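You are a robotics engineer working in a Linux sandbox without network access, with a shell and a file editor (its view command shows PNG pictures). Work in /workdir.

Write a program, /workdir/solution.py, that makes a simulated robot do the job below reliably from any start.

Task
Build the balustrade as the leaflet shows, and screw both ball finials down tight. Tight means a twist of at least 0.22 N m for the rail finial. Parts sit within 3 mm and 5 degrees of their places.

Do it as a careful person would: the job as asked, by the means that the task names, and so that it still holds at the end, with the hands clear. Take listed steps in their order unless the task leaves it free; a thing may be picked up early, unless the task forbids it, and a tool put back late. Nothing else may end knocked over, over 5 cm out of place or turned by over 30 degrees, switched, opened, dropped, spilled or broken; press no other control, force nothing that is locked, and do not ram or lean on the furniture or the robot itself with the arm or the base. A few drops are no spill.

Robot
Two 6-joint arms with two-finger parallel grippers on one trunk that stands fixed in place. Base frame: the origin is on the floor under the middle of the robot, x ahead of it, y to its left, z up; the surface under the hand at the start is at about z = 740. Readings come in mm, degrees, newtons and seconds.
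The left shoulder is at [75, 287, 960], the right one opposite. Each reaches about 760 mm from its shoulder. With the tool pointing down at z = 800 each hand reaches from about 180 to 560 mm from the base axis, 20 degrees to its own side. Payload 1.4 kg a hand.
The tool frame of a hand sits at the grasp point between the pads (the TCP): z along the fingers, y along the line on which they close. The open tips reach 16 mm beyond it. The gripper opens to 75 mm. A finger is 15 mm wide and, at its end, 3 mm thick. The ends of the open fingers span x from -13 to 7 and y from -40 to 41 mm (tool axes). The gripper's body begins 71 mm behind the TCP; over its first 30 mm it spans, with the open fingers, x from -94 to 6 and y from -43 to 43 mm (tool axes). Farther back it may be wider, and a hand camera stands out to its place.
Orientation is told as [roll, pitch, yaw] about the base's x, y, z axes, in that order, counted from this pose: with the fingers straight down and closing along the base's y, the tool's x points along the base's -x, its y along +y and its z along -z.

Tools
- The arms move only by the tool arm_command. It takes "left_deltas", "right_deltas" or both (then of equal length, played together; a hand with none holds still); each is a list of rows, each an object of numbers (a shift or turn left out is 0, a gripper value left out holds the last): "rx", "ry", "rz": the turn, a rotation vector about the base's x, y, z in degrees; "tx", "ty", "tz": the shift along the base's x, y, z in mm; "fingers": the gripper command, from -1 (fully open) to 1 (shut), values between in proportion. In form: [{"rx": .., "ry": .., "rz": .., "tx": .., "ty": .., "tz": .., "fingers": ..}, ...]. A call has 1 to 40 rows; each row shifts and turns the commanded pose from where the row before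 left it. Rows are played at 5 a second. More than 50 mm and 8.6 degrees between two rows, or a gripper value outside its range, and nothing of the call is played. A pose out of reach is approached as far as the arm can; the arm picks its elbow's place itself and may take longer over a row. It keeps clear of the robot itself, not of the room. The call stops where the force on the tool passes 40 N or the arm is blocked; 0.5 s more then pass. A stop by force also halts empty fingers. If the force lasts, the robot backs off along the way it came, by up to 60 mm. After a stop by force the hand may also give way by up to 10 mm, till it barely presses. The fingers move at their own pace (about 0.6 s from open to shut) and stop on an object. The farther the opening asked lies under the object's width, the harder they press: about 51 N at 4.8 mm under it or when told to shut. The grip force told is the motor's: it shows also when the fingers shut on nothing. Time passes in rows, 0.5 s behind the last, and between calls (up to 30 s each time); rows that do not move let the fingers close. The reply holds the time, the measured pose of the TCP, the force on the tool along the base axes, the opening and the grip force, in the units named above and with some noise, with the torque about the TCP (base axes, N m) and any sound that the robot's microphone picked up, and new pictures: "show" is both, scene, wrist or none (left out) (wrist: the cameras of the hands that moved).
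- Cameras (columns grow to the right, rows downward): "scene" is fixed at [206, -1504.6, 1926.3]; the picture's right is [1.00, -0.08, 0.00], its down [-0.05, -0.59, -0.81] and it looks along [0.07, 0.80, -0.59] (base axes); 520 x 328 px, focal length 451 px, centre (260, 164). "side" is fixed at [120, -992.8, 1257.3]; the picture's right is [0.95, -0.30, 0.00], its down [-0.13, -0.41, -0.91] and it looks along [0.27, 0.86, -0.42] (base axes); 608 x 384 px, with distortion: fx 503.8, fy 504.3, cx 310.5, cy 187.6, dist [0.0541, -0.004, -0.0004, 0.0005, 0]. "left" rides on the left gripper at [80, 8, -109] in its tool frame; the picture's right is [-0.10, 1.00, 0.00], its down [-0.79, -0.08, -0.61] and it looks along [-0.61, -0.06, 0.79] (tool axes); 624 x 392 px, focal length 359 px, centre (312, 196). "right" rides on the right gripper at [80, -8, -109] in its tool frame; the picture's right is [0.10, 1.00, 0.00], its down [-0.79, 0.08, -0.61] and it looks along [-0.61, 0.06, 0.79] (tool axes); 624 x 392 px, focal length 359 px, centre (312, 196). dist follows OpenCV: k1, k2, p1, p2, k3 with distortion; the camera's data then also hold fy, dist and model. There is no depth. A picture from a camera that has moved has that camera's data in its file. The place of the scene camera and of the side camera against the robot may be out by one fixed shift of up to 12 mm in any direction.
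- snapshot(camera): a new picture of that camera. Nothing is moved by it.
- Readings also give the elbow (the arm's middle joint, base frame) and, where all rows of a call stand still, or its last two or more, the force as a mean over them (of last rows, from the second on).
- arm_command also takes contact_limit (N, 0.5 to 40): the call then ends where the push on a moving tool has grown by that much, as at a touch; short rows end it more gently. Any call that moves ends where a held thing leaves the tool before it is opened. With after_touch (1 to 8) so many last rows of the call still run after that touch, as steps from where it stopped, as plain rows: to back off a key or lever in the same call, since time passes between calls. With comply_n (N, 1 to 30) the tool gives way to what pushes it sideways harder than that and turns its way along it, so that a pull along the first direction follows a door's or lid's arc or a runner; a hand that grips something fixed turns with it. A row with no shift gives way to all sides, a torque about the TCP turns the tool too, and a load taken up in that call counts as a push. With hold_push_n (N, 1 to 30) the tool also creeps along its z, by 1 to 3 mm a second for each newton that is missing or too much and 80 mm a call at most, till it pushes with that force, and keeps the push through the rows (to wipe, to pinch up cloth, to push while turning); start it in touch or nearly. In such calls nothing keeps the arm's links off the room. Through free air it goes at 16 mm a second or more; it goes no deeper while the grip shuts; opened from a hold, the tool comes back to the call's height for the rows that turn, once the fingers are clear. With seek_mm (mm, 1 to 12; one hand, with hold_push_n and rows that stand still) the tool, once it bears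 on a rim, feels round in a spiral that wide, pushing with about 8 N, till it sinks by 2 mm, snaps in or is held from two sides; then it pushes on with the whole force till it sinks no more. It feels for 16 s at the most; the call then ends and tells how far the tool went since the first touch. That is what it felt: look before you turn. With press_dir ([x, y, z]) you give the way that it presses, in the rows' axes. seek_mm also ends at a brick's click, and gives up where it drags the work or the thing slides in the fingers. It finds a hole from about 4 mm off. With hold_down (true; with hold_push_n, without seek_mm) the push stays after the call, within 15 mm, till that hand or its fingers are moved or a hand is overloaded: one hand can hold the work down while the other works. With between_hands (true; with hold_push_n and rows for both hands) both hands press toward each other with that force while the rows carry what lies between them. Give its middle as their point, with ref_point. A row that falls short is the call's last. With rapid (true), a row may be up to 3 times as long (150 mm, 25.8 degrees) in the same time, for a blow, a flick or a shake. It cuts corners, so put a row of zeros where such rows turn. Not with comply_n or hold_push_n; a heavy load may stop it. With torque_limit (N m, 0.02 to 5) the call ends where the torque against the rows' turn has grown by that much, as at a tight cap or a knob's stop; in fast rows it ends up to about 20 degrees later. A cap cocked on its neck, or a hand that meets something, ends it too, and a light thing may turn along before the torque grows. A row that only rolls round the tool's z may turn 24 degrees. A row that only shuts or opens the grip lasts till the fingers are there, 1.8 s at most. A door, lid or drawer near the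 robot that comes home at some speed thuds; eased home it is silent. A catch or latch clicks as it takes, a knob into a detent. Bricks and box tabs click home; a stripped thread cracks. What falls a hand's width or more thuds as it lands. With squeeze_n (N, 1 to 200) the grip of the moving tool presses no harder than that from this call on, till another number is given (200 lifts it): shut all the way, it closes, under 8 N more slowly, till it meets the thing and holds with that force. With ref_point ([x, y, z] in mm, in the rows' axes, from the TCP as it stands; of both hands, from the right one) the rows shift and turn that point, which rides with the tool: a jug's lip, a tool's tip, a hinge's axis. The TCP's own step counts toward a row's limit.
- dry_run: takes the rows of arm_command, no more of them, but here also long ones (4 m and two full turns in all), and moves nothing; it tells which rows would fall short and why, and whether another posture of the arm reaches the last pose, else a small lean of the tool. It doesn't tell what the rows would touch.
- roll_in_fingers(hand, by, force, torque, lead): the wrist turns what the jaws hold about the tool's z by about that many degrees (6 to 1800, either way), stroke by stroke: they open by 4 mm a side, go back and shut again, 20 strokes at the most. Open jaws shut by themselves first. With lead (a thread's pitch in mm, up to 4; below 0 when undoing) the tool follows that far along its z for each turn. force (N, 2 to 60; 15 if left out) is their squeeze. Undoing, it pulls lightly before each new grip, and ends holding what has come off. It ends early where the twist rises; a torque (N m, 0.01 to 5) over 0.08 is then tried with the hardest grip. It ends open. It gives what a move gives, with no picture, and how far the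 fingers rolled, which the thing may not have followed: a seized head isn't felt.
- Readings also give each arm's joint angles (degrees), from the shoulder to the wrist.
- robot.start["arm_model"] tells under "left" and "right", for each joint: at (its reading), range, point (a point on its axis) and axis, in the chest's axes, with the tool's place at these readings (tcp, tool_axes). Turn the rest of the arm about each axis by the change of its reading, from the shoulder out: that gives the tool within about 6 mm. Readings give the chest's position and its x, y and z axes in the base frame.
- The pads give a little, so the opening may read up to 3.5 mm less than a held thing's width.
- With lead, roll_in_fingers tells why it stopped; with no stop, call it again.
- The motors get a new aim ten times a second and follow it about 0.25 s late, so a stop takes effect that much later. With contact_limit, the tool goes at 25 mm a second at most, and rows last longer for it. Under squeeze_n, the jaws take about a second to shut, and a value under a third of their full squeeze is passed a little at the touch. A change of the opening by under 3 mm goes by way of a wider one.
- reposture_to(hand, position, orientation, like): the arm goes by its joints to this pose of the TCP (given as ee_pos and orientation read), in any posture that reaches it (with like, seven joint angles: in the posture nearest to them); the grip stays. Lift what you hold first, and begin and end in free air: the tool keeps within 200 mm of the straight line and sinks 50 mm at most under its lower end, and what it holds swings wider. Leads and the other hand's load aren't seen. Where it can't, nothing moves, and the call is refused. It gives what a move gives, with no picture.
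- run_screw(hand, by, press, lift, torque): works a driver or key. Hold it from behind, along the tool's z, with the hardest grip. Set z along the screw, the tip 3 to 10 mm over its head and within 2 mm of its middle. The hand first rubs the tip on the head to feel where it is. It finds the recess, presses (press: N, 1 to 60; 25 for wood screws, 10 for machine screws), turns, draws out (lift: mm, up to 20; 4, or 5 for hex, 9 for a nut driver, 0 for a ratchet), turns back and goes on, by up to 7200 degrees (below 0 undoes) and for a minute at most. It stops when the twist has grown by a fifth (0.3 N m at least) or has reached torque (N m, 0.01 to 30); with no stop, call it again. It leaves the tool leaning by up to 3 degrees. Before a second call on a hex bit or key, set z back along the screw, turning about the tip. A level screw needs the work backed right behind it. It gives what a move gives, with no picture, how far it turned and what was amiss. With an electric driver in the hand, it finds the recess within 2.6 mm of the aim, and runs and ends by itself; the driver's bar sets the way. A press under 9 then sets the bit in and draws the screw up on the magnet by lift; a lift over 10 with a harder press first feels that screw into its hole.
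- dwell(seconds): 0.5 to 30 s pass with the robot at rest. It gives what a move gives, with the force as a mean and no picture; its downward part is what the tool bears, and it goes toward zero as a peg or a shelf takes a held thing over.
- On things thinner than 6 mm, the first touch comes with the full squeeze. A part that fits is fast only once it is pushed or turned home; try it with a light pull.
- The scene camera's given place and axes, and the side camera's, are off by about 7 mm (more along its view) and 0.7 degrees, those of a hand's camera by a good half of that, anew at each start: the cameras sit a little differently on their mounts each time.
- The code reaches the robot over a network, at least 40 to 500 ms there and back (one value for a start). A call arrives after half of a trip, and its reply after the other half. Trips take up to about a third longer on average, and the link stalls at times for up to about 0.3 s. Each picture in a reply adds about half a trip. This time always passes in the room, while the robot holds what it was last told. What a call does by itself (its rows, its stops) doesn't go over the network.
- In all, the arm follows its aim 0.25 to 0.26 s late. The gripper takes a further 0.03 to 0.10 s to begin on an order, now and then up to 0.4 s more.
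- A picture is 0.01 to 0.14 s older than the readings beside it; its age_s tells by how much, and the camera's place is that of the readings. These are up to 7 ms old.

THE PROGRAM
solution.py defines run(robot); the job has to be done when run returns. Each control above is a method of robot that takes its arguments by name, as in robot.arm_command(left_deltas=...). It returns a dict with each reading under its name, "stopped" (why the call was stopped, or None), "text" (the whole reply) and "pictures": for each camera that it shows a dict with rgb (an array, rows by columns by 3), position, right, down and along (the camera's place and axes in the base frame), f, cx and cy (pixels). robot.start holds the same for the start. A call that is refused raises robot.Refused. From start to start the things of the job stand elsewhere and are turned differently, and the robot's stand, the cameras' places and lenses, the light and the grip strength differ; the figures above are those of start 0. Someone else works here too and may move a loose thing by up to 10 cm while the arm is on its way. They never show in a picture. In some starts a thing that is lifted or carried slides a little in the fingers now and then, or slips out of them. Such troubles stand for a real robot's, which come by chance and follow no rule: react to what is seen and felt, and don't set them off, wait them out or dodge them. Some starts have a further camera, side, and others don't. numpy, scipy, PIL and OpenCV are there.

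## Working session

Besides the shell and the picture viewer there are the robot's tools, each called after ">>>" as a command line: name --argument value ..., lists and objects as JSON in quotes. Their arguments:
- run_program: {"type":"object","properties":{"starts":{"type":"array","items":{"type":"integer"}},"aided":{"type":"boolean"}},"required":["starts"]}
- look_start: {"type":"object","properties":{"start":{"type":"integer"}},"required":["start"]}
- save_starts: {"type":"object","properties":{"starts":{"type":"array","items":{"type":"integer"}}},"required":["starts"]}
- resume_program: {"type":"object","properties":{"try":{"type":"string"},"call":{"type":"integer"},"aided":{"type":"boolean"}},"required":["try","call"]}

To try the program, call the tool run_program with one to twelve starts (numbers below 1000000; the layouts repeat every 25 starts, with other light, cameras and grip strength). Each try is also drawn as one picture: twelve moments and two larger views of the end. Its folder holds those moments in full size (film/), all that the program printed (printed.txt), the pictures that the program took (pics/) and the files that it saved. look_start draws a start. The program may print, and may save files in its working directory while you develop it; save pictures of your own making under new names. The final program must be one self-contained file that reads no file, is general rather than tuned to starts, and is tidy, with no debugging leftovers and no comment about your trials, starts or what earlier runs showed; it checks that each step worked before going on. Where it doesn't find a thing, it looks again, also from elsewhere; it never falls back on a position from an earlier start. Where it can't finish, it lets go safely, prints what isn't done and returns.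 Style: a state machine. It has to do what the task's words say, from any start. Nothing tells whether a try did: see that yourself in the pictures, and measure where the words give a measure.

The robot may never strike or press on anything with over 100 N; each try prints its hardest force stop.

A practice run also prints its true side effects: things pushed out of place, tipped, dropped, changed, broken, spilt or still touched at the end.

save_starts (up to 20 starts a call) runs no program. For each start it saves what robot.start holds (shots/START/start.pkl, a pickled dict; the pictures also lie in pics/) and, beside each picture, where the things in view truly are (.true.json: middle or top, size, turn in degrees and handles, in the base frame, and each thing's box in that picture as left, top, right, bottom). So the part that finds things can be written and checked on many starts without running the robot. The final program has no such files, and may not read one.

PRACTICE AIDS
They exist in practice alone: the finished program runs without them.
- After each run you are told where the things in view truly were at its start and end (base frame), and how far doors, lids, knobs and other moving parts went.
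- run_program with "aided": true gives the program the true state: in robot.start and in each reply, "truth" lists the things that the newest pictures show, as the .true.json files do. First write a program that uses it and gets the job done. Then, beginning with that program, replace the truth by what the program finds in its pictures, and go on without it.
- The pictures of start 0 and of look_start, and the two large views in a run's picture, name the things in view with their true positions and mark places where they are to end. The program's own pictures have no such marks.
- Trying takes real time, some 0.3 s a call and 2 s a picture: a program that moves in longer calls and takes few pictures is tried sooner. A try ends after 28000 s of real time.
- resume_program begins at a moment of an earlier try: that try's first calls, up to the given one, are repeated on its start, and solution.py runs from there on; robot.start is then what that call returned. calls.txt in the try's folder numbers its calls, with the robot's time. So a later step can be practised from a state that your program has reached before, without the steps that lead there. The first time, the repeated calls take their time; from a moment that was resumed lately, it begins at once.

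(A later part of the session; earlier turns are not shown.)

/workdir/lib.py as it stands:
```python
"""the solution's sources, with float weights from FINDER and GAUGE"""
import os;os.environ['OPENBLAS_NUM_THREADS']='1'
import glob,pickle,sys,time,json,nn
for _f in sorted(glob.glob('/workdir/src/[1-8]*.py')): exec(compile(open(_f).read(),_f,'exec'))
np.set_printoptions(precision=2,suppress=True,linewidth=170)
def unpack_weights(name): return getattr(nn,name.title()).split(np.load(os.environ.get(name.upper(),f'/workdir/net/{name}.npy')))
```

```bash
cd /workdir; cat nn.py; cat patch.py
```

```text
"""numpy nets with their gradients, losses and data: a finder on whole pictures, a gauge on crops"""
import os;os.environ['OPENBLAS_NUM_THREADS']='1'
import numpy as np,cv2,pickle,glob,time,sys
from scipy.linalg.blas import sgemm
cv2.setNumThreads(1)
CL='other table board rest holder leaflet base beam shaft cover sleeve cup bead urn collar finial tip stud shoulder hole eye'.split();NC=len(CL);F=359.4;C=np.array([311.5,195.5]);f4=np.float32
SPAN=np.array([0]*9+[26,25,24,21,31,19,24,15,14,20,14,21.])
def s2d(x,n=2): b,h,w,c=x.shape;return x.reshape(b,h//n,n,w//n,n,c).swapaxes(2,3).reshape(b,h//n,w//n,n*n*c)
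def d2s(x,n=2): b,h,w,c=x.shape;return x.reshape(b,h,w,n,n,c//n//n).swapaxes(2,3).reshape(b,n*h,n*w,-1)
def pad(x,d,relu=False):
    b,h,w,c=x.shape;X=np.zeros((b*(h+d)+2*d+2,w+d,c),f4);V=X[d+1:-d-1].reshape(b,h+d,w+d,c)[:,:h,:w]
    if relu: np.maximum(x,0,out=V)
    else: V[:]=x
    return X
def acc(W,X,offs,M,Y):
    ch=max(64,10**6//(W.shape[1]*W.shape[2])//16*16)
    for s in range(0,M,ch):
        e=min(M,s+ch);y=Y[s:e].T
        for k,o in enumerate(offs): sgemm(1,W[k].T,X[o+s:o+e].T,1,y,overwrite_c=1)
class Net:
    @classmethod
    def size(c): return sum(int(np.prod(s))+s[2] for s in c.SH.values())
    @classmethod
    def split(c,v):
        o={};i=0
        for k,s in c.SH.items(): n=int(np.prod(s));o[k]=(v[i:i+n].reshape(s),v[i+n:i+n+s[2]]);i+=n+s[2]
        return o
    @classmethod
    def init(c,v):
        r=np.random.default_rng(0)
        for k,(w,b) in c.split(v).items(): w[:]=r.normal(size=w.shape)*np.sqrt(2/w.shape[0]/w.shape[1])*(.2 if k[1:]=='2' or k=='out' else .6 if k[:2] in('up','sk') else 1);b[:]=0
    def __init__(s,v): s.P=s.split(v);s.S={};s.g=np.zeros(len(v),f4);s.G=s.split(s.g)
    def refresh(s): s.T={k:np.ascontiguousarray(w.transpose(0,2,1)) for k,(w,b) in s.P.items()}
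    def conv(s,k,x,d=1,relu=True):
        W,b=s.P[k];n,h,w,c=x.shape
        if len(W)==1: X=np.maximum(x,0) if relu else np.ascontiguousarray(x);offs=[0];d=0
        else: X=pad(x,d,relu);offs=[(d+1+i*d)*(w+d)+j*d for i in(-1,0,1) for j in(-1,0,1)]
        M=n*(h+d)*(w+d);Y=np.empty((M,len(b)),f4);Y[:]=b;acc(W,X.reshape(-1,c),offs,M,Y);s.S[k]=X,offs,d,relu;return Y.reshape(n,h+d,w+d,-1)[:,:h,:w]
    def back(s,k,g,need=True):
        X,offs,d,relu=s.S[k];GW,Gb=s.G[k];n,h,w,co=g.shape;c=X.shape[-1];M=n*(h+d)*(w+d);Gp=(pad(g,d) if d else np.ascontiguousarray(g)).reshape(-1,co);o0=offs[len(offs)//2];Xf=X.reshape(-1,c)
        Gb+=np.ones(M,f4)@Gp[o0:o0+M];ch=max(64,10**6//(c*co)//16*16)
        for a in range(0,M,ch):
            e=min(M,a+ch);y=Gp[o0+a:o0+e].T
            for i,o in enumerate(offs): sgemm(1,y,Xf[o+a:o+e].T,1,GW[i].T,trans_b=1,overwrite_c=1)
        if not need: return
        D=np.zeros((M,c),f4);acc(s.T[k],Gp,offs[::-1],M,D)
        if relu: D*=Xf[o0:o0+M]>0
        return D.reshape(n,h+d,w+d,c)[:,:h,:w]
    def res(s,k,x,d=1): return x+s.conv(k+'2',s.conv(k+'1',x,d),d)
    def bres(s,k,g): return g+s.back(k+'1',s.back(k+'2',g))
def encode(L,n=4):
    y=cv2.transform(L,np.full((1,3),1/3));c=cv2.transform(cv2.resize(L,None,fx=.5,fy=.5,interpolation=cv2.INTER_AREA),np.array([[2.5,0,-2.5,-.8],[-3,6,-3,0]]))
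    y=s2d(y[None,...,None],n);m=y@np.full((n*n,1),1/n/n,f4)
    return np.concatenate([3*y-2.3*m,s2d(c[None],n//2)],3)
def spoil(im,r):
    if r.random()<.25: im=cv2.GaussianBlur(im,(5,5),r.uniform(.3,.9))
    elif r.random()<.15: im=cv2.addWeighted(im,1.4,cv2.GaussianBlur(im,(5,5),1),-.4,0)
    gain=np.exp(r.normal(0,.15)+r.normal(0,.035,3));lut=np.log(np.minimum(110*(np.arange(256)[:,None]/110)**np.exp(r.normal(0,.06))*gain,255)+12)-4.5
    if r.random()<.2: k=r.integers(10**5);im=cv2.scaleAdd(NOISE[k:k+im.size].reshape(im.shape),r.uniform(1,3.5),im.astype(f4)).clip(0,255).astype('B')
    return cv2.LUT(im,lut.astype(f4)[None])
NOISE=np.random.default_rng(0).standard_normal(4*10**5,f4)
IJ=[0,1,2,0,0,1],[0,1,2,1,2,2]
def boosts(f):
    b=[v for k,v in eval(os.environ.get('BOOST','{}')).items() if k in f];return float(np.prod(b))
def odd(t,up): return t[0]<17 and abs(t[4:7]@up-(1 if t[0]<16 else np.sign(t[4:7]@up)))>.03
class Data:
    def __init__(s,files):
        s.I=[];inst=[];w=[]
        for f in files:
            fd=os.open(f[:-2]+'bin',os.O_RDONLY);bo=boosts(f)
            for e in pickle.load(open(f,'rb')):
                e['fd']=fd;e['boost']=bo;T=e['T'];n=len(s.I);s.I.append(e)
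                for k in np.flatnonzero(e['area']>4):
                    inst.append((n,k));w.append(bo*min(e['area'][k],400)**.5*(2.5 if odd(T[k],e['up']) else 1)*(1.5 if T[k,0] in(17,19,20) else 1)*(e['focus'][k] if 'focus' in e else 1))
        s.inst=np.array(inst);s.cw=np.cumsum(w)/np.sum(w);b=[e['boost'] for e in s.I];s.pw=np.cumsum(b)/np.sum(b)
    def read(s,e):
        b=np.frombuffer(os.pread(e['fd'],e['n'][0]+e['n'][1],e['at']),'B');return cv2.imdecode(b[:e['n'][0]],cv2.IMREAD_COLOR_RGB),cv2.imdecode(b[e['n'][0]:],0)
    def crop(s,r,n):
        if r.random()<.7:
            i,k=s.inst[np.searchsorted(s.cw,r.random())];e=s.I[i];u=np.clip(e['T'][k,1:3]/max(e['T'][k,3],1)*F,-C+30,C-30)
        else: e=s.I[np.searchsorted(s.pw,r.random())];u=r.uniform(-1,1,2)*(C-60)
        im,ids=s.read(e);sc=np.exp(np.clip(r.normal(0,.13),-.3,.3));a=r.uniform(-np.pi,np.pi) if r.random()<.1 else r.normal(0,.25)
        Q=np.array([[np.cos(a),-np.sin(a)],[np.sin(a),np.cos(a)]])*[r.choice([-1,1]),1];s0=2*u/(1+np.sqrt(1+u@u/F**2))+r.uniform(-.3,.3,2)*n/sc;s0=np.clip(s0,-np.array([295,210])+n/2,np.array([295,210])-n/2)
        def src(g):
            A=(Q/sc).astype(f4);x=g[None]*A[0,0]+(g*A[1,0]+f4(s0[0]))[:,None];y=g[None]*A[0,1]+(g*A[1,1]+f4(s0[1]))[:,None];k=1/np.maximum(1-(x*x+y*y)*f4(.25/F**2),f4(.05));return x*k+f4(C[0]),y*k+f4(C[1])
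        g=np.arange(n,dtype=f4)-f4((n-1)/2);im=cv2.remap(im,*src(g),cv2.INTER_LINEAR);g=g[::4]+f4(1.5);x,y=src(g);lab=cv2.remap(ids,x/2-f4(.25),y/2-f4(.25),cv2.INTER_NEAREST)
        T=e['T'].astype(float);D=np.linalg.norm(T[:,1:4],axis=1);d=T[:,1:4]/D[:,None];m=2*F/(1.0001+d[:,2])
        Y=np.c_[T[:,0],(d[:,:2]*m[:,None]-s0)@Q.T*sc,np.log(m*sc/D*SPAN[T[:,0].astype(int)]/24),e['area']*sc*sc/4]
        return encode(spoil(im,r)),lab,Y.astype(f4),g,e.get('loose',0.)
# the finder's classes: other table board rest holder leaflet frame part tip stud shoulder hole eye
MERGE=np.array([0,1,2,3,4,5,6,6,6]+[7]*7+[8,9,10,11,12,13]);NF=13;SET=np.zeros((2,14,NF),f4)
for k in range(NF): SET[:,k,k]=1;SET[1,k,0]=1 if k<6 else .5
SET[:,NF,:6]=1
class Finder(Net):
    SH={'stem':(9,24,32),'a1':(9,32,32),'a2':(9,32,32),'down1':(1,128,48),'b1':(9,48,48),'b2':(9,48,48),'down2':(1,192,48),'c1':(9,48,48),'c2':(9,48,48),'d1':(9,48,48),'d2':(9,48,48),
     'up2':(1,48,192),'e1':(9,48,48),'e2':(9,48,48),'up1':(1,48,128),'f1':(9,32,32),'f2':(9,32,32),'out':(1,32,16)}
    def forward(s,x):
        a=s.res('a',s.conv('stem',x,relu=False));b=s.res('b',s.conv('down1',s2d(a),relu=False));c=s.res('d',s.res('c',s.conv('down2',s2d(b),relu=False)),2)
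        e=s.res('e',b+d2s(s.conv('up2',c,relu=False)));return s.conv('out',s.res('f',a+d2s(s.conv('up1',e,relu=False))),relu=False)
    def backward(s,g):
        f=s.bres('f',s.back('out',g));e=s.bres('e',s.back('up1',s2d(f)));c=s.bres('c',s.bres('d',s.back('up2',s2d(e))))
        b=s.bres('b',e+d2s(s.back('down2',c)));s.back('stem',s.bres('a',f+d2s(s.back('down1',b))),False)
    data=staticmethod(lambda names:Data([n+'.ix' for n in names]))
    def batch(s,D,r,t,st):
        px=0
        while px<(12+12*t)*176**2:
            n=int(r.choice([144,176,256],p=[.55,.33,.12]));px+=n*n;X,lab,Y,g,loose=D.crop(r,n);o=s.forward(X).reshape(-1,16);w=n//4
            lab=lab.ravel();maybe=lab>>7;k=(lab&127).astype(int);I=np.flatnonzero(k>=32);y=Y[k[I]-32];k[I]=y[:,0];k=MERGE[k]
            z=o[:,:NF];p=np.exp(z-z.max(1,keepdims=True));p/=(p@np.ones(NF,f4))[:,None];S=SET[maybe,k]
            if loose: S[(k<6)|(k==NF),7]=loose
            q=(p+1e-9)*S;u=q@np.ones(NF,f4);q/=u[:,None];wc=np.where(k==6,f4(1.5),f4(1));size=np.maximum(np.maximum(y[:,-1],np.bincount(lab[I]&127,minlength=128)[lab[I]&127]),6);wc[I]=np.clip(25/size**.5,1.2,5)
            G=np.zeros_like(o);G[:,:NF]=(p-q)*(wc*f4(.008))[:,None];st['ce']+=-(np.log(u)*wc).sum(),w*w
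            if len(I):
                v=o[I,NF:];wr=np.where(maybe[I],q[I,k[I]],1)*.25/size**.8;R=24*np.exp(y[:,3:4]);e=(16*v[:,:2]+np.c_[g[I%w],g[I//w]]-y[:,1:3])/R;m=np.sqrt((e*e).sum(1,keepdims=True)+.01)
                G[I,NF:]=np.c_[2.5*e/m*np.sqrt(16/R),1.2*np.clip((v[:,2]-y[:,3])/.15,-1,1)]*wr[:,None];wr=wr*(maybe[I]==0);W=wr.sum()
                st['off']+=wr@np.linalg.norm(e,axis=1),W;st['scale']+=wr@abs(v[:,2]-y[:,3]),W;st['hit']+=wr@(p[I].argmax(1)==k[I]),W
            s.backward(G.reshape(1,w,w,16))
# the gauge: patches of 112 px in which the thing's span is 25.5 px; crops of 48 px in which it is 17 px
PATCH=np.dtype([('kind','i1'),('axis','f4',3),('weight','f4'),('often','f4'),('doubt','f4'),('size','f4'),('at','i8'),('n','i4'),('pic','i4'),('row','i2')])
class Patches:
    def __init__(s,names):
        P=[np.load(n+'.px.npy') for n in names];s.fd=np.concatenate([np.full(len(p),os.open(n+'.pb',os.O_RDONLY)) for n,p in zip(names,P)]);w=np.concatenate([p['often']*boosts(n) for n,p in zip(names,P)]).astype(float);s.I=np.concatenate(P)
        k=s.I['kind'];tot=np.bincount(k,w);w/=np.sqrt(tot[k]);w[k==0]*=.2*w[k>0].sum()/w[k==0].sum();s.cw=np.cumsum(w)/w.sum()
    def read(s,i): return cv2.imdecode(np.frombuffer(os.pread(s.fd[i],s.I['n'][i],s.I['at'][i]),'B'),cv2.IMREAD_COLOR_RGB)
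    def crops(s,r,n):
        I=np.searchsorted(s.cw,r.random(n));P=s.I[I];far=r.random(n)<.4;off=r.normal(size=(n,2))*np.where(far,.24,.06)[:,None];ls=np.clip(r.normal(size=n)*np.where(far,.2,.05),-.4,.5);X=[]
        a=np.where(r.random(n)<.3,r.uniform(-np.pi,np.pi,n),r.normal(0,.12,n));Q=np.stack([np.cos(a),-np.sin(a),np.sin(a),np.cos(a)],1).reshape(n,2,2);Q[:,:,0]*=r.choice([-1,1],n)[:,None]
        for i,q,o,l in zip(I,Q,off,ls):
            A=q.T*1.5*np.exp(-l);im=cv2.warpAffine(s.read(i),np.c_[A,55.5-A@(23.5+17*o)],(48,48),flags=cv2.WARP_INVERSE_MAP|cv2.INTER_LINEAR,borderMode=cv2.BORDER_REFLECT)
            if r.random()<.12:
                c=r.normal(size=2);c=23.5+c/np.linalg.norm(c)*r.uniform(8,26);d=c-23.5;d=d/np.linalg.norm(d)*60;t=d[::-1]*[1,-1];cv2.fillConvexPoly(im,(8*np.array([c,c+d*r.uniform(0,1)+t,c+d*2,c+d*r.uniform(0,1)-t])).astype('i'),(r.uniform(15,55)*np.array([1.08,1,.92])*(r.random()<.75)).tolist(),cv2.LINE_AA,3)
            X.append(spoil(im,r))
        v=P['axis'].copy();v[:,:2]=(Q@v[:,:2,None])[...,0];return encode(np.vstack(X),2).reshape(n,24,24,6),P,off,ls,v
class Gauge(Net):
    SH={'stem':(9,6,32),'a':(9,32,32),'down1':(1,128,48),'b1':(9,48,48),'b2':(9,48,48),'down2':(1,192,64),'c1':(9,64,64),'c2':(9,64,64),'down3':(1,256,48),'gather':(1,432,128),'d1':(1,128,128),'d2':(1,128,128),'out':(1,128,32)}
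    def forward(s,x):
        b=s.res('b',s.conv('down1',s2d(s.conv('a',s.conv('stem',x,relu=False)))));c=s.res('c',s.conv('down2',s2d(b),relu=False))
        return s.conv('out',s.res('d',s.conv('gather',s2d(s.conv('down3',s2d(c)),3),relu=False)),relu=False)[:,0,0]
    def backward(s,g):
        c=s.bres('c',d2s(s.back('down3',d2s(s.back('gather',s.bres('d',s.back('out',g[:,None,None]))),3))));b=s.bres('b',d2s(s.back('down2',c)));s.back('stem',s.back('a',d2s(s.back('down1',b))),False)
    data=Patches
    def batch(s,D,r,t,st):
        for _ in range(4+int(6*t)):
            X,P,off,ls,v=D.crops(r,16);o=s.forward(X);n=np.arange(16);k=np.maximum(P['kind']-8,0);z=o[:,:13];p=np.exp(z-z.max(1,keepdims=True));p/=p.sum(1,keepdims=True)
            S=np.zeros_like(p);S[:,0]=P['doubt'];S[n,k]=1;S[k==0,7]=P['doubt'][k==0];q=(p+1e-9)*S;u=q.sum(1);q/=u[:,None];G=np.zeros_like(o);G[:,:13]=.8*(p-.998*q-.002/13);w=(k>0)*q[n,k]*P['weight']
            e=o[:,13:15]*.2-off;m=np.sqrt((e*e).sum(1)+.012**2);sg=.05*np.exp(np.clip(o[:,15],-2,3));G[:,13:15]=e/m[:,None]*.8*np.clip(.04/sg,.1,1.5)[:,None]**.5;G[:,15]=.12*np.clip(2-m/sg*1.5,-6,2)
            G[:,16]=.35*np.clip((o[:,16]*.2-ls)/.02,-1,1);G[:,13:17]*=w[:,None];w=(k>0)*q[n,k]
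            a=o[:,17:23]*.5-v[:,IJ[0]]*v[:,IJ[1]];an=np.linalg.norm(a,axis=1);G[:,17:23]=.9*a/np.hypot(an,.04)[:,None]*w[:,None]
            a=o[:,23:26]*.5-v;G[:,23:26]=.5*a/np.sqrt((a*a).sum(1,keepdims=True)+.2)*(w*np.isin(P['kind'],(10,12,14,19),invert=True))[:,None]
            s.backward(G);w=w*(P['doubt']==0);W=w.sum();st['ce']+=-np.log(u).sum(),16;st['hit']+=w@(p.argmax(1)==k),W;st['off']+=w@np.linalg.norm(e,axis=1),W;st['scale']+=w@abs(o[:,16]*.2-ls),W;st['axis']+=w@an,W
"""patch.py files.ix : cuts the gauge's patches; with HARD=1 the finder's false candidates serve as negatives"""
from nn import *
unit=lambda v:v/np.linalg.norm(v)
K=np.array([[F,0,C[0]],[0,F,C[1]],[0,0,1]])
def cut(im,ray,up,ang,n=112,half=25.5,nearest=False):
    z=unit(ray);x=unit(np.cross(-up+[1e-4,0,0],z));A=np.c_[x,np.cross(z,x),z];k=1 if nearest or ang*F<1.3*half else 2;s=ang/half/k;c=(n*k-1)/2;H=K@A@[[s,0,-c*s],[0,s,-c*s],[0,0,1]]
    if nearest: return cv2.warpPerspective(im,np.array([[.5,0,-.25],[0,.5,-.25],[0,0,1]])@H,(n,n),flags=cv2.WARP_INVERSE_MAP|cv2.INTER_NEAREST),A
    p=cv2.warpPerspective(im,H,(n*k,n*k),flags=cv2.WARP_INVERSE_MAP|cv2.INTER_LINEAR);return cv2.resize(p,(n,n),interpolation=cv2.INTER_AREA),A
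FULL=np.array([1]*9+[1.7,1.6,1.8,2.2,1.9,1.7,1.8,.8,.7,1.2,1.6,1.6])
if __name__=='__main__':
  if 'HARD' in os.environ: import lib;eye=lib.Eye()
  for f in sys.argv[1:]:
    D=Data([f]);r=np.random.default_rng(0);P=[];o=open(f[:-2]+'pb.tmp','wb')
    def put(p,kind,axis,weight,often,doubt,size,pic,row):
        b=cv2.imencode('.jpg',p[...,::-1],[cv2.IMWRITE_JPEG_QUALITY,95])[1].tobytes();P.append((kind,axis,weight,often,doubt,size,o.tell(),len(b),pic,row));o.write(b)
    for n,e in enumerate(D.I):
        im,ids=D.read(e);T=e['T'].astype(float);d=np.linalg.norm(T[:,1:4],axis=1);ang=SPAN[T[:,0].astype(int)]/d
        for k,t in enumerate(T):
            if t[3]<20 or (abs(t[1:3]/t[3]*F)>C+.2*ang[k]*F).any() or d[k]>900 or t[7]==0: continue
            m,A=cut(ids,t[1:4],e['up'],ang[k],32,12,True);sure,maybe=[(m==32+k+b).sum()/144/FULL[int(t[0])] for b in(0,128)]
            if t[0]>18: el=abs(t[1:4]@e['up'])/d[k];sure,maybe=np.array([sure,maybe])/max(el,.25)*((m[14:18,14:18]&127)==32+k).any()
            if sure+.6*maybe<.3: continue
            put(cut(im,t[1:4],e['up'],ang[k])[0],t[0],t[4:7]@A,t[7],min(1,280/d[k])**1.5*(3 if odd(t,e['up']) else 1)*(e['focus'][k] if 'focus' in e else 1),.3*(sure<.2),ang[k]*F,n,k)
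        cand=[(unit(np.r_[r.uniform(-1,1,2)*C,F]),np.exp(r.uniform(2.2,4))/F,.3)]
        yy,xx=np.nonzero((ids>=6)&(ids<9))
        if len(yy): i=r.integers(len(yy));cand.append((unit(np.r_[2*xx[i]-C[0],2*yy[i]-C[1],F]),np.exp(r.uniform(2.2,4))/F,.6))
        if 'HARD' in os.environ: cand+=[(ray,a,1.5) for ray,a in eye.candidates(lib.View(None,im,F,None,None))]
        for ray,a,often in cand:
            off=np.linalg.norm(T[:,1:4]/d[:,None]-ray,axis=1)
            if ((off<1.05*np.maximum(ang,a))).any() or any(np.linalg.norm(unit(g[:3])-ray)<g[3]/np.linalg.norm(g[:3]) for g in e.get('vague',[])): continue
            put(cut(im,ray,e['up'],a)[0],0,(0,0,1),0,often,e.get('loose',0),a*F,n,-1)
    o.close();os.replace(f[:-2]+'pb.tmp',f[:-2]+'pb');np.save(f[:-2]+'px.npy',np.array(P,PATCH));os.close(D.I[0]['fd'])
```

```bash
cd /workdir; cat devrun.py x2.py x3.py; cat sc.py; cat build.py; du -sh lab runs; df -h . | tail -1
```

```text
import pickle,os,time,gzip,glob,traceback,builtins
np.set_printoptions(precision=1,suppress=True,linewidth=170)
SETUP=None;EXP=None;START=int(os.getcwd().split('start')[-1]) if 'start' in os.getcwd() else 0;MAXT=6;TMAX=4000;UNTIL=99
NAMES={'cover':'cover','rod':'plain','sleeve':'sleeve','cup':'cup','urn':'urn','bead':'bead','rail':'top rail','collar':'collar','finial':'rail finial','base':'base'}
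LOG=[]
def say(*a): LOG.append(' '.join(str(x) for x in a))
class Rec:
    def __init__(s,robot): s.r=robot;s.start=s.last=robot.start;s.Refused=robot.Refused;s.log=[];s.n=0;s.views=[];s.job=None
    def __getattr__(s,n):
        def f(**k):
            s.n+=1;r=getattr(s.r,n)(**k);q={a:b for a,b in r.items() if a!='pictures'};q['wall']=time.time()
            s.log.append((s.n,n,{a:(len(b) if 'deltas' in a else b) for a,b in k.items()},q,s.job and s.job.state.name,s.job and {a.name:(a.command.copy(),a.goal.copy(),a.build.errors) for a in s.job.arms}))
            if 'clock' in r: s.last=r
            return r
        return f
def true(kind,near):
    T=[t for t in REC.last.get('truth') or [] if NAMES[kind] in t['name']]
    return min(T,key=lambda t:norm(np.subtract(t['centre'],near)),default=None)
def err(kind,p):
    t=true(kind,p);return p-t['centre'] if t and norm(p-t['centre'])<60 else np.full(3,np.nan)
def rel(kind,seat,scene):
    t,b=true(kind,scene.base.point(seat.x,seat.top)),true('base',scene.base.point(0,100))
    if not(t and b): return ''
    A=about(2,b['yaw']);A=A*np.sign(A[:,0]@scene.base.axes[:,0]);d=(np.subtract(t['centre'],b['centre'])@A)[:2]-[seat.x,0]
    return f"true {d.round(1)} z{t['centre'][2]-740:.0f} t{t['tilt']:.0f}" if norm(d)<50 else ''
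def hook(cls,name,before=None,after=None):
    f=getattr(cls,name);static=isinstance(cls.__dict__[name],staticmethod)
    def g(*a,**k):
        if before: before(*a,**k)
        r=f(*a,**k)
        if after: after(r,*a,**k)
        return r
    setattr(cls,name,staticmethod(g) if static else g)
def on_picture(v,arm):
    o=arm.other;v.rec=dict(h=arm.name,j=v.joints,way=v.way,gap=arm.gap,oj=o.joints,oway=o.leaning(),ogap=o.gap,truth=REC.last.get('truth'),call=REC.n,focal=v.focal,state=REC.job.state.name,clock=REC.last['clock']);REC.views.append(v.rec)
def on_absorb(r,chart,view,S):
    sc=REC.job.scene
    view.rec.update(E=np.array([a.build.errors for a in chart.arms]),S=[(s.kind,s.ray,s.distance,s.blur,s.axis,s.sense,s.quality) for s in S],
        marks=[(m.kind,m.carrier and m.carrier.name,chart.value(m),chart.place(m),m.axis(),m.credit,m.seen==chart.pictures,chart.sigma(m)) for m in chart.marks],
        held={a.name:(a.held.kind,a.held.centre,a.held.axes) for a in chart.arms if a.held},filled=[s.filled for s in sc.seats])
    del view.rec['S'][40:]
def on_load(r,hands,arm,*a):
    p,A=arm.pose();h=arm.held;say('load',h.centre,'e',err(h.kind,p+A@h.centre),'seen',[m.seen-hands.scene.chart.pictures if m.seen>=0 else 'no' for m in h.marks])
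def on_entry(hands,arm,*a): say('entry',rel(arm.held.kind,REC.job.seat,REC.job.scene))
hook(Arm,'picture',after=on_picture);hook(Chart,'absorb',after=on_absorb);hook(Hands,'study_load',after=on_load);hook(Hands,'lower',on_entry)
hook(Hands,'start_thread',lambda arm,*a:on_entry(0,arm))
hook(Hands,'wiggle',lambda arm,place,axes,r:say('WIGGLE',r,'%.1f'%(arm.pose()[0][2]-place[2])))
hook(Hands,'pick',lambda s,m:say(m.part.kind,m.arm.name[0].upper()+'%d'%round(np.degrees(np.arctan2(-m.grip.axes[0,2],-m.grip.axes[2,2]))),m.part.centre.round(),'t%d'%m.part.tilt,'REST' if m.rest else ''))
hook(Scene,'take_up',lambda s,arm,part:say('e',err(part.kind,part.centre),'gap',arm.gap))
hook(Hands,'fit',lambda s,arm,seat,t,drop,helped:say('x%d'%seat.x,'drop%d'%drop))
hook(Hands,'release',lambda s,arm,*a:say('rel',rel(arm.held.kind,REC.job.seat,s.scene) if REC.job.state is State.FIT else ''))
hook(Hands,'tow',lambda s,arm,ax,end,pull:say('tow',arm.name,end,pull.round(),s.scene.base.pose,'->',towed(s.scene.base.pose,end,pull)),lambda r,s,*a:say('now',s.scene.base.pose))
hook(Job,'look_at',after=lambda p,job,seat:say('look',p and '%.1f'%(p.centre[2]-740),rel(seat.kind,seat,job.scene)))
class Saver(pickle.Pickler):
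    def persistent_id(s,o):
        if isinstance(o,type) and globals().get(o.__name__) is o and o.__module__==__name__: return ('c',o.__name__)
        if isinstance(o,State): return ('s',o.name)
        if isinstance(o,Rec): return ('r',)
        if isinstance(o,Eye): return ('e',)
        if isinstance(o,np.ndarray) and o.size>1e5 and o.dtype==np.float32: return ('a',o.shape,o.astype('f2').tobytes())
class Loader(pickle.Unpickler):
    def persistent_load(s,p): return globals()[p[1]] if p[0]=='c' else State[p[1]] if p[0]=='s' else REC if p[0]=='r' else Eye() if p[0]=='e' else np.frombuffer(p[2],'f2').reshape(p[1]).astype('f')
def run(robot):
    global REC,print
    REC=Rec(robot);print=say;troubles=0;t0=time.process_time()
    if robot.start['clock']>1:
        f=sorted(glob.glob('/workdir/runs/*/ck_*_%.1f.gz'%robot.start['clock']))[-1];job=Loader(gzip.open(f)).load();REC.n=int(f.split('_')[-2])
    else: job=Job(REC)
    REC.job=job;progress=None
    if SETUP: SETUP(job)
    try:
        while job.state is not State.DONE:
            st=job.state;job.advance();troubles+=any(x.startswith('Trouble') for x in LOG)
            if st is State.SURVEY and EXP: EXP(job)
            if LOG or st is State.SEARCH: builtins.print('%d/%d'%(REC.last['clock'],REC.n),st.name,*LOG,file=open('dev.txt','a'));LOG.clear()
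            if job.state is State.TAKE_STOCK and progress!=(progress:=([(s.filled,s.tight) for s in job.scene.seats],job.pulls)):
                with gzip.open('ck_%d_%.1f.gz'%(REC.n,REC.last['clock']),'wb',1) as f: Saver(f).dump(job)
                pickle.dump((REC.log,REC.views),open('log.pkl','wb'))
            if troubles>MAXT or REC.last['clock']>TMAX or min([s.step for s in job.scene.open_seats()],default=0)>UNTIL or os.path.exists('/workdir/STOP'): break
    except Exception: builtins.print(*LOG,traceback.format_exc(),file=open('dev.txt','a'))
    pickle.dump((REC.log,REC.views),open('log.pkl','wb'))
    builtins.print('filled',sum(s.filled+s.tight for s in job.scene.seats),'troubles',troubles,'cpu %d'%(time.process_time()-t0))
ODD=8
def EXP(job):
    T={tuple(t['centre']):t for v in REC.views for t in v['truth'] or [] if t['tilt']>25 and not any(k in t['name'] for k in('plain','base'))}
    for p in T:
        for _ in range(ODD):
            with suppress(Trouble): job.lookout.inspect(np.array(p,float),RANDOM.uniform(25,80),np.array([170,230])*RANDOM.uniform(.8,1.3),np.r_[unit_at(RANDOM.uniform(0,360)),0])
_follow=Arm.follow
def follow(arm,goals,*a,**k):
    if REC.last['clock']>TMAX+250: raise RuntimeError('time')
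    try: r=_follow(arm,goals,*a,**k)
    except Stopped:
        r=next(q for _,n,_,q,*_ in REC.log[::-1] if n=='arm_command')
        if 'torque_limit' in k: twist(arm,r,'S:'+str(r['stopped'])[:30])
        raise
    if REC.job.state is State.TIGHTEN and k.get('rest')==2: twist(arm,r,'')
    if REC.job.state is State.PLACE_BASE and np.any(k.get('push',0)): say('F',k['push'][:2].round(),(arm.pose()[0]-arm.aimed_pose()[0]).round())
    return r
def twist(arm,r,note):
    t=true('finial',arm.pose()[0]);say('|%.2f'%r[arm.name+'_moment'][2],t and '%d %d'%(t['centre'][2]-740,t['yaw']),note,*[l for l in r['text'].split('\n') if 'heard' in l or 'crack' in l])
Arm.follow=follow
DROPS={};DROPPING=lambda:START in DROPSTARTS
_run_along=Arm.run_along
def run_along(arm,curve,**k):
    key=REC.job.seat and id(REC.job.seat)
    if arm.held and DROPPING() and key not in DROPS:
        DROPS[key]=RANDOM.random()<(.2 if arm.held.kind=='rail' else .45)
        if DROPS[key]:
            n=max(2,int(len(curve)*RANDOM.uniform(0,.9)));_run_along(arm,curve[:n])
            say('DROP',arm.held.kind,arm.pose()[0].round());arm.follow(curve[n:n+1],fingers=fingers_for(arm.gap+20),rest=3);arm.grip(SHUT);arm.anchor();raise Stopped('dropped')
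    return _run_along(arm,curve,**k)
Arm.run_along=run_along
def extra(state,job):
    if state is State.PICK and DROPPING():
        p=job.move.part;t=true(p.kind,p.centre)
        if t: say('true',np.round(t['centre']),'t%d'%t['tilt'])
        if t and p.kind not in LONG_KINDS and t['tilt']>20 and tuple(np.round(t['centre'])) not in DROPS:
            DROPS[tuple(np.round(t['centre']))]=1
            for _ in range(6):
                with suppress(Trouble): job.lookout.inspect(np.array(t['centre'],float),RANDOM.uniform(25,80),np.array([170,230])*RANDOM.uniform(.8,1.3),np.r_[unit_at(RANDOM.uniform(0,360)),0])
hook(Job,'choose',after=extra)
ODD=0
"""sc.py run : final state of each start by the truth"""
from lib import *
Z={'cover':789,'plain':837,'sleeve':803,'cup':795,'urn':841,'bead':842,'top rail':919,'collar':934,'rail finial':963}
for f in sorted(glob.glob(f'runs/{sys.argv[1]}*/log.pkl')):
    L,V=pickle.load(open(f,'rb'));T=[x[3]['truth'] for x in L if x[3].get('truth')][-1];out=[]
    for t in T:
        k=next((k for k in Z if k in t['name'] and not(k=='rail finial' and 'collar' in t['name'])),None)
        if k and (abs(t['centre'][2]-Z[k])>2 or (t['tilt'] if k in('cover','cup','urn','top rail','rail finial') else min(t['tilt'],180-t['tilt']))>4): out.append('%s z%d t%d'%(k,t['centre'][2],t['tilt']))
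    print(f[5:17],len(T),out[:4])
"""build.py [dev [NAME=value ...]] : joins the sources and the packed weights into solution.py"""
import glob,sys,os,lzma,base64,struct,textwrap,numpy as np,nn
def packed(name):
    f=f'net/{name}.npy';Q=float(open(f'net/{name}.q').read());out=b''
    for k,(w,b) in getattr(nn,name.title()).split(np.load(f)).items():
        s=max(float(w.std()*Q*(.15 if k in('stem','out') else .5 if len(w)==1 else 1)),float(abs(w).max())/127)
        out+=struct.pack('<8s3Hf',k.ljust(8).encode(),*w.shape,s)+b.astype('<f4').tobytes()+np.round(w/s).astype('i1').tobytes()
    t=base64.b85encode(lzma.compress(out,filters=[dict(id=lzma.FILTER_LZMA2,preset=9,lc=0,lp=0,pb=0)])).decode()
    return '\n'.join(t[i:i+120] for i in range(0,len(t),120))
text=''.join(open(f).read() for f in sorted(glob.glob('src/[0-8]*.py')))
if len(sys.argv)>1: text+='\n\n'+open('devrun.py').read()+'\n'+'\n'.join(open(a).read() if a.endswith('.py') else a for a in sys.argv[2:])+'\n'
text+='\n\n# ---------------------------------------------------------------- the two nets\' weights (int8, lzma, base 85)\n\nWEIGHTS = {\n'+''.join(f'    "{n}": """\n{packed(n)}\n""",\n' for n in('finder','gauge'))+'}\n'
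open('solution.py','w').write(text);print(len(text),'chars')
1.3G	lab
5.5G	runs
/dev/vda        252G  8.7G   73G  11% /
```

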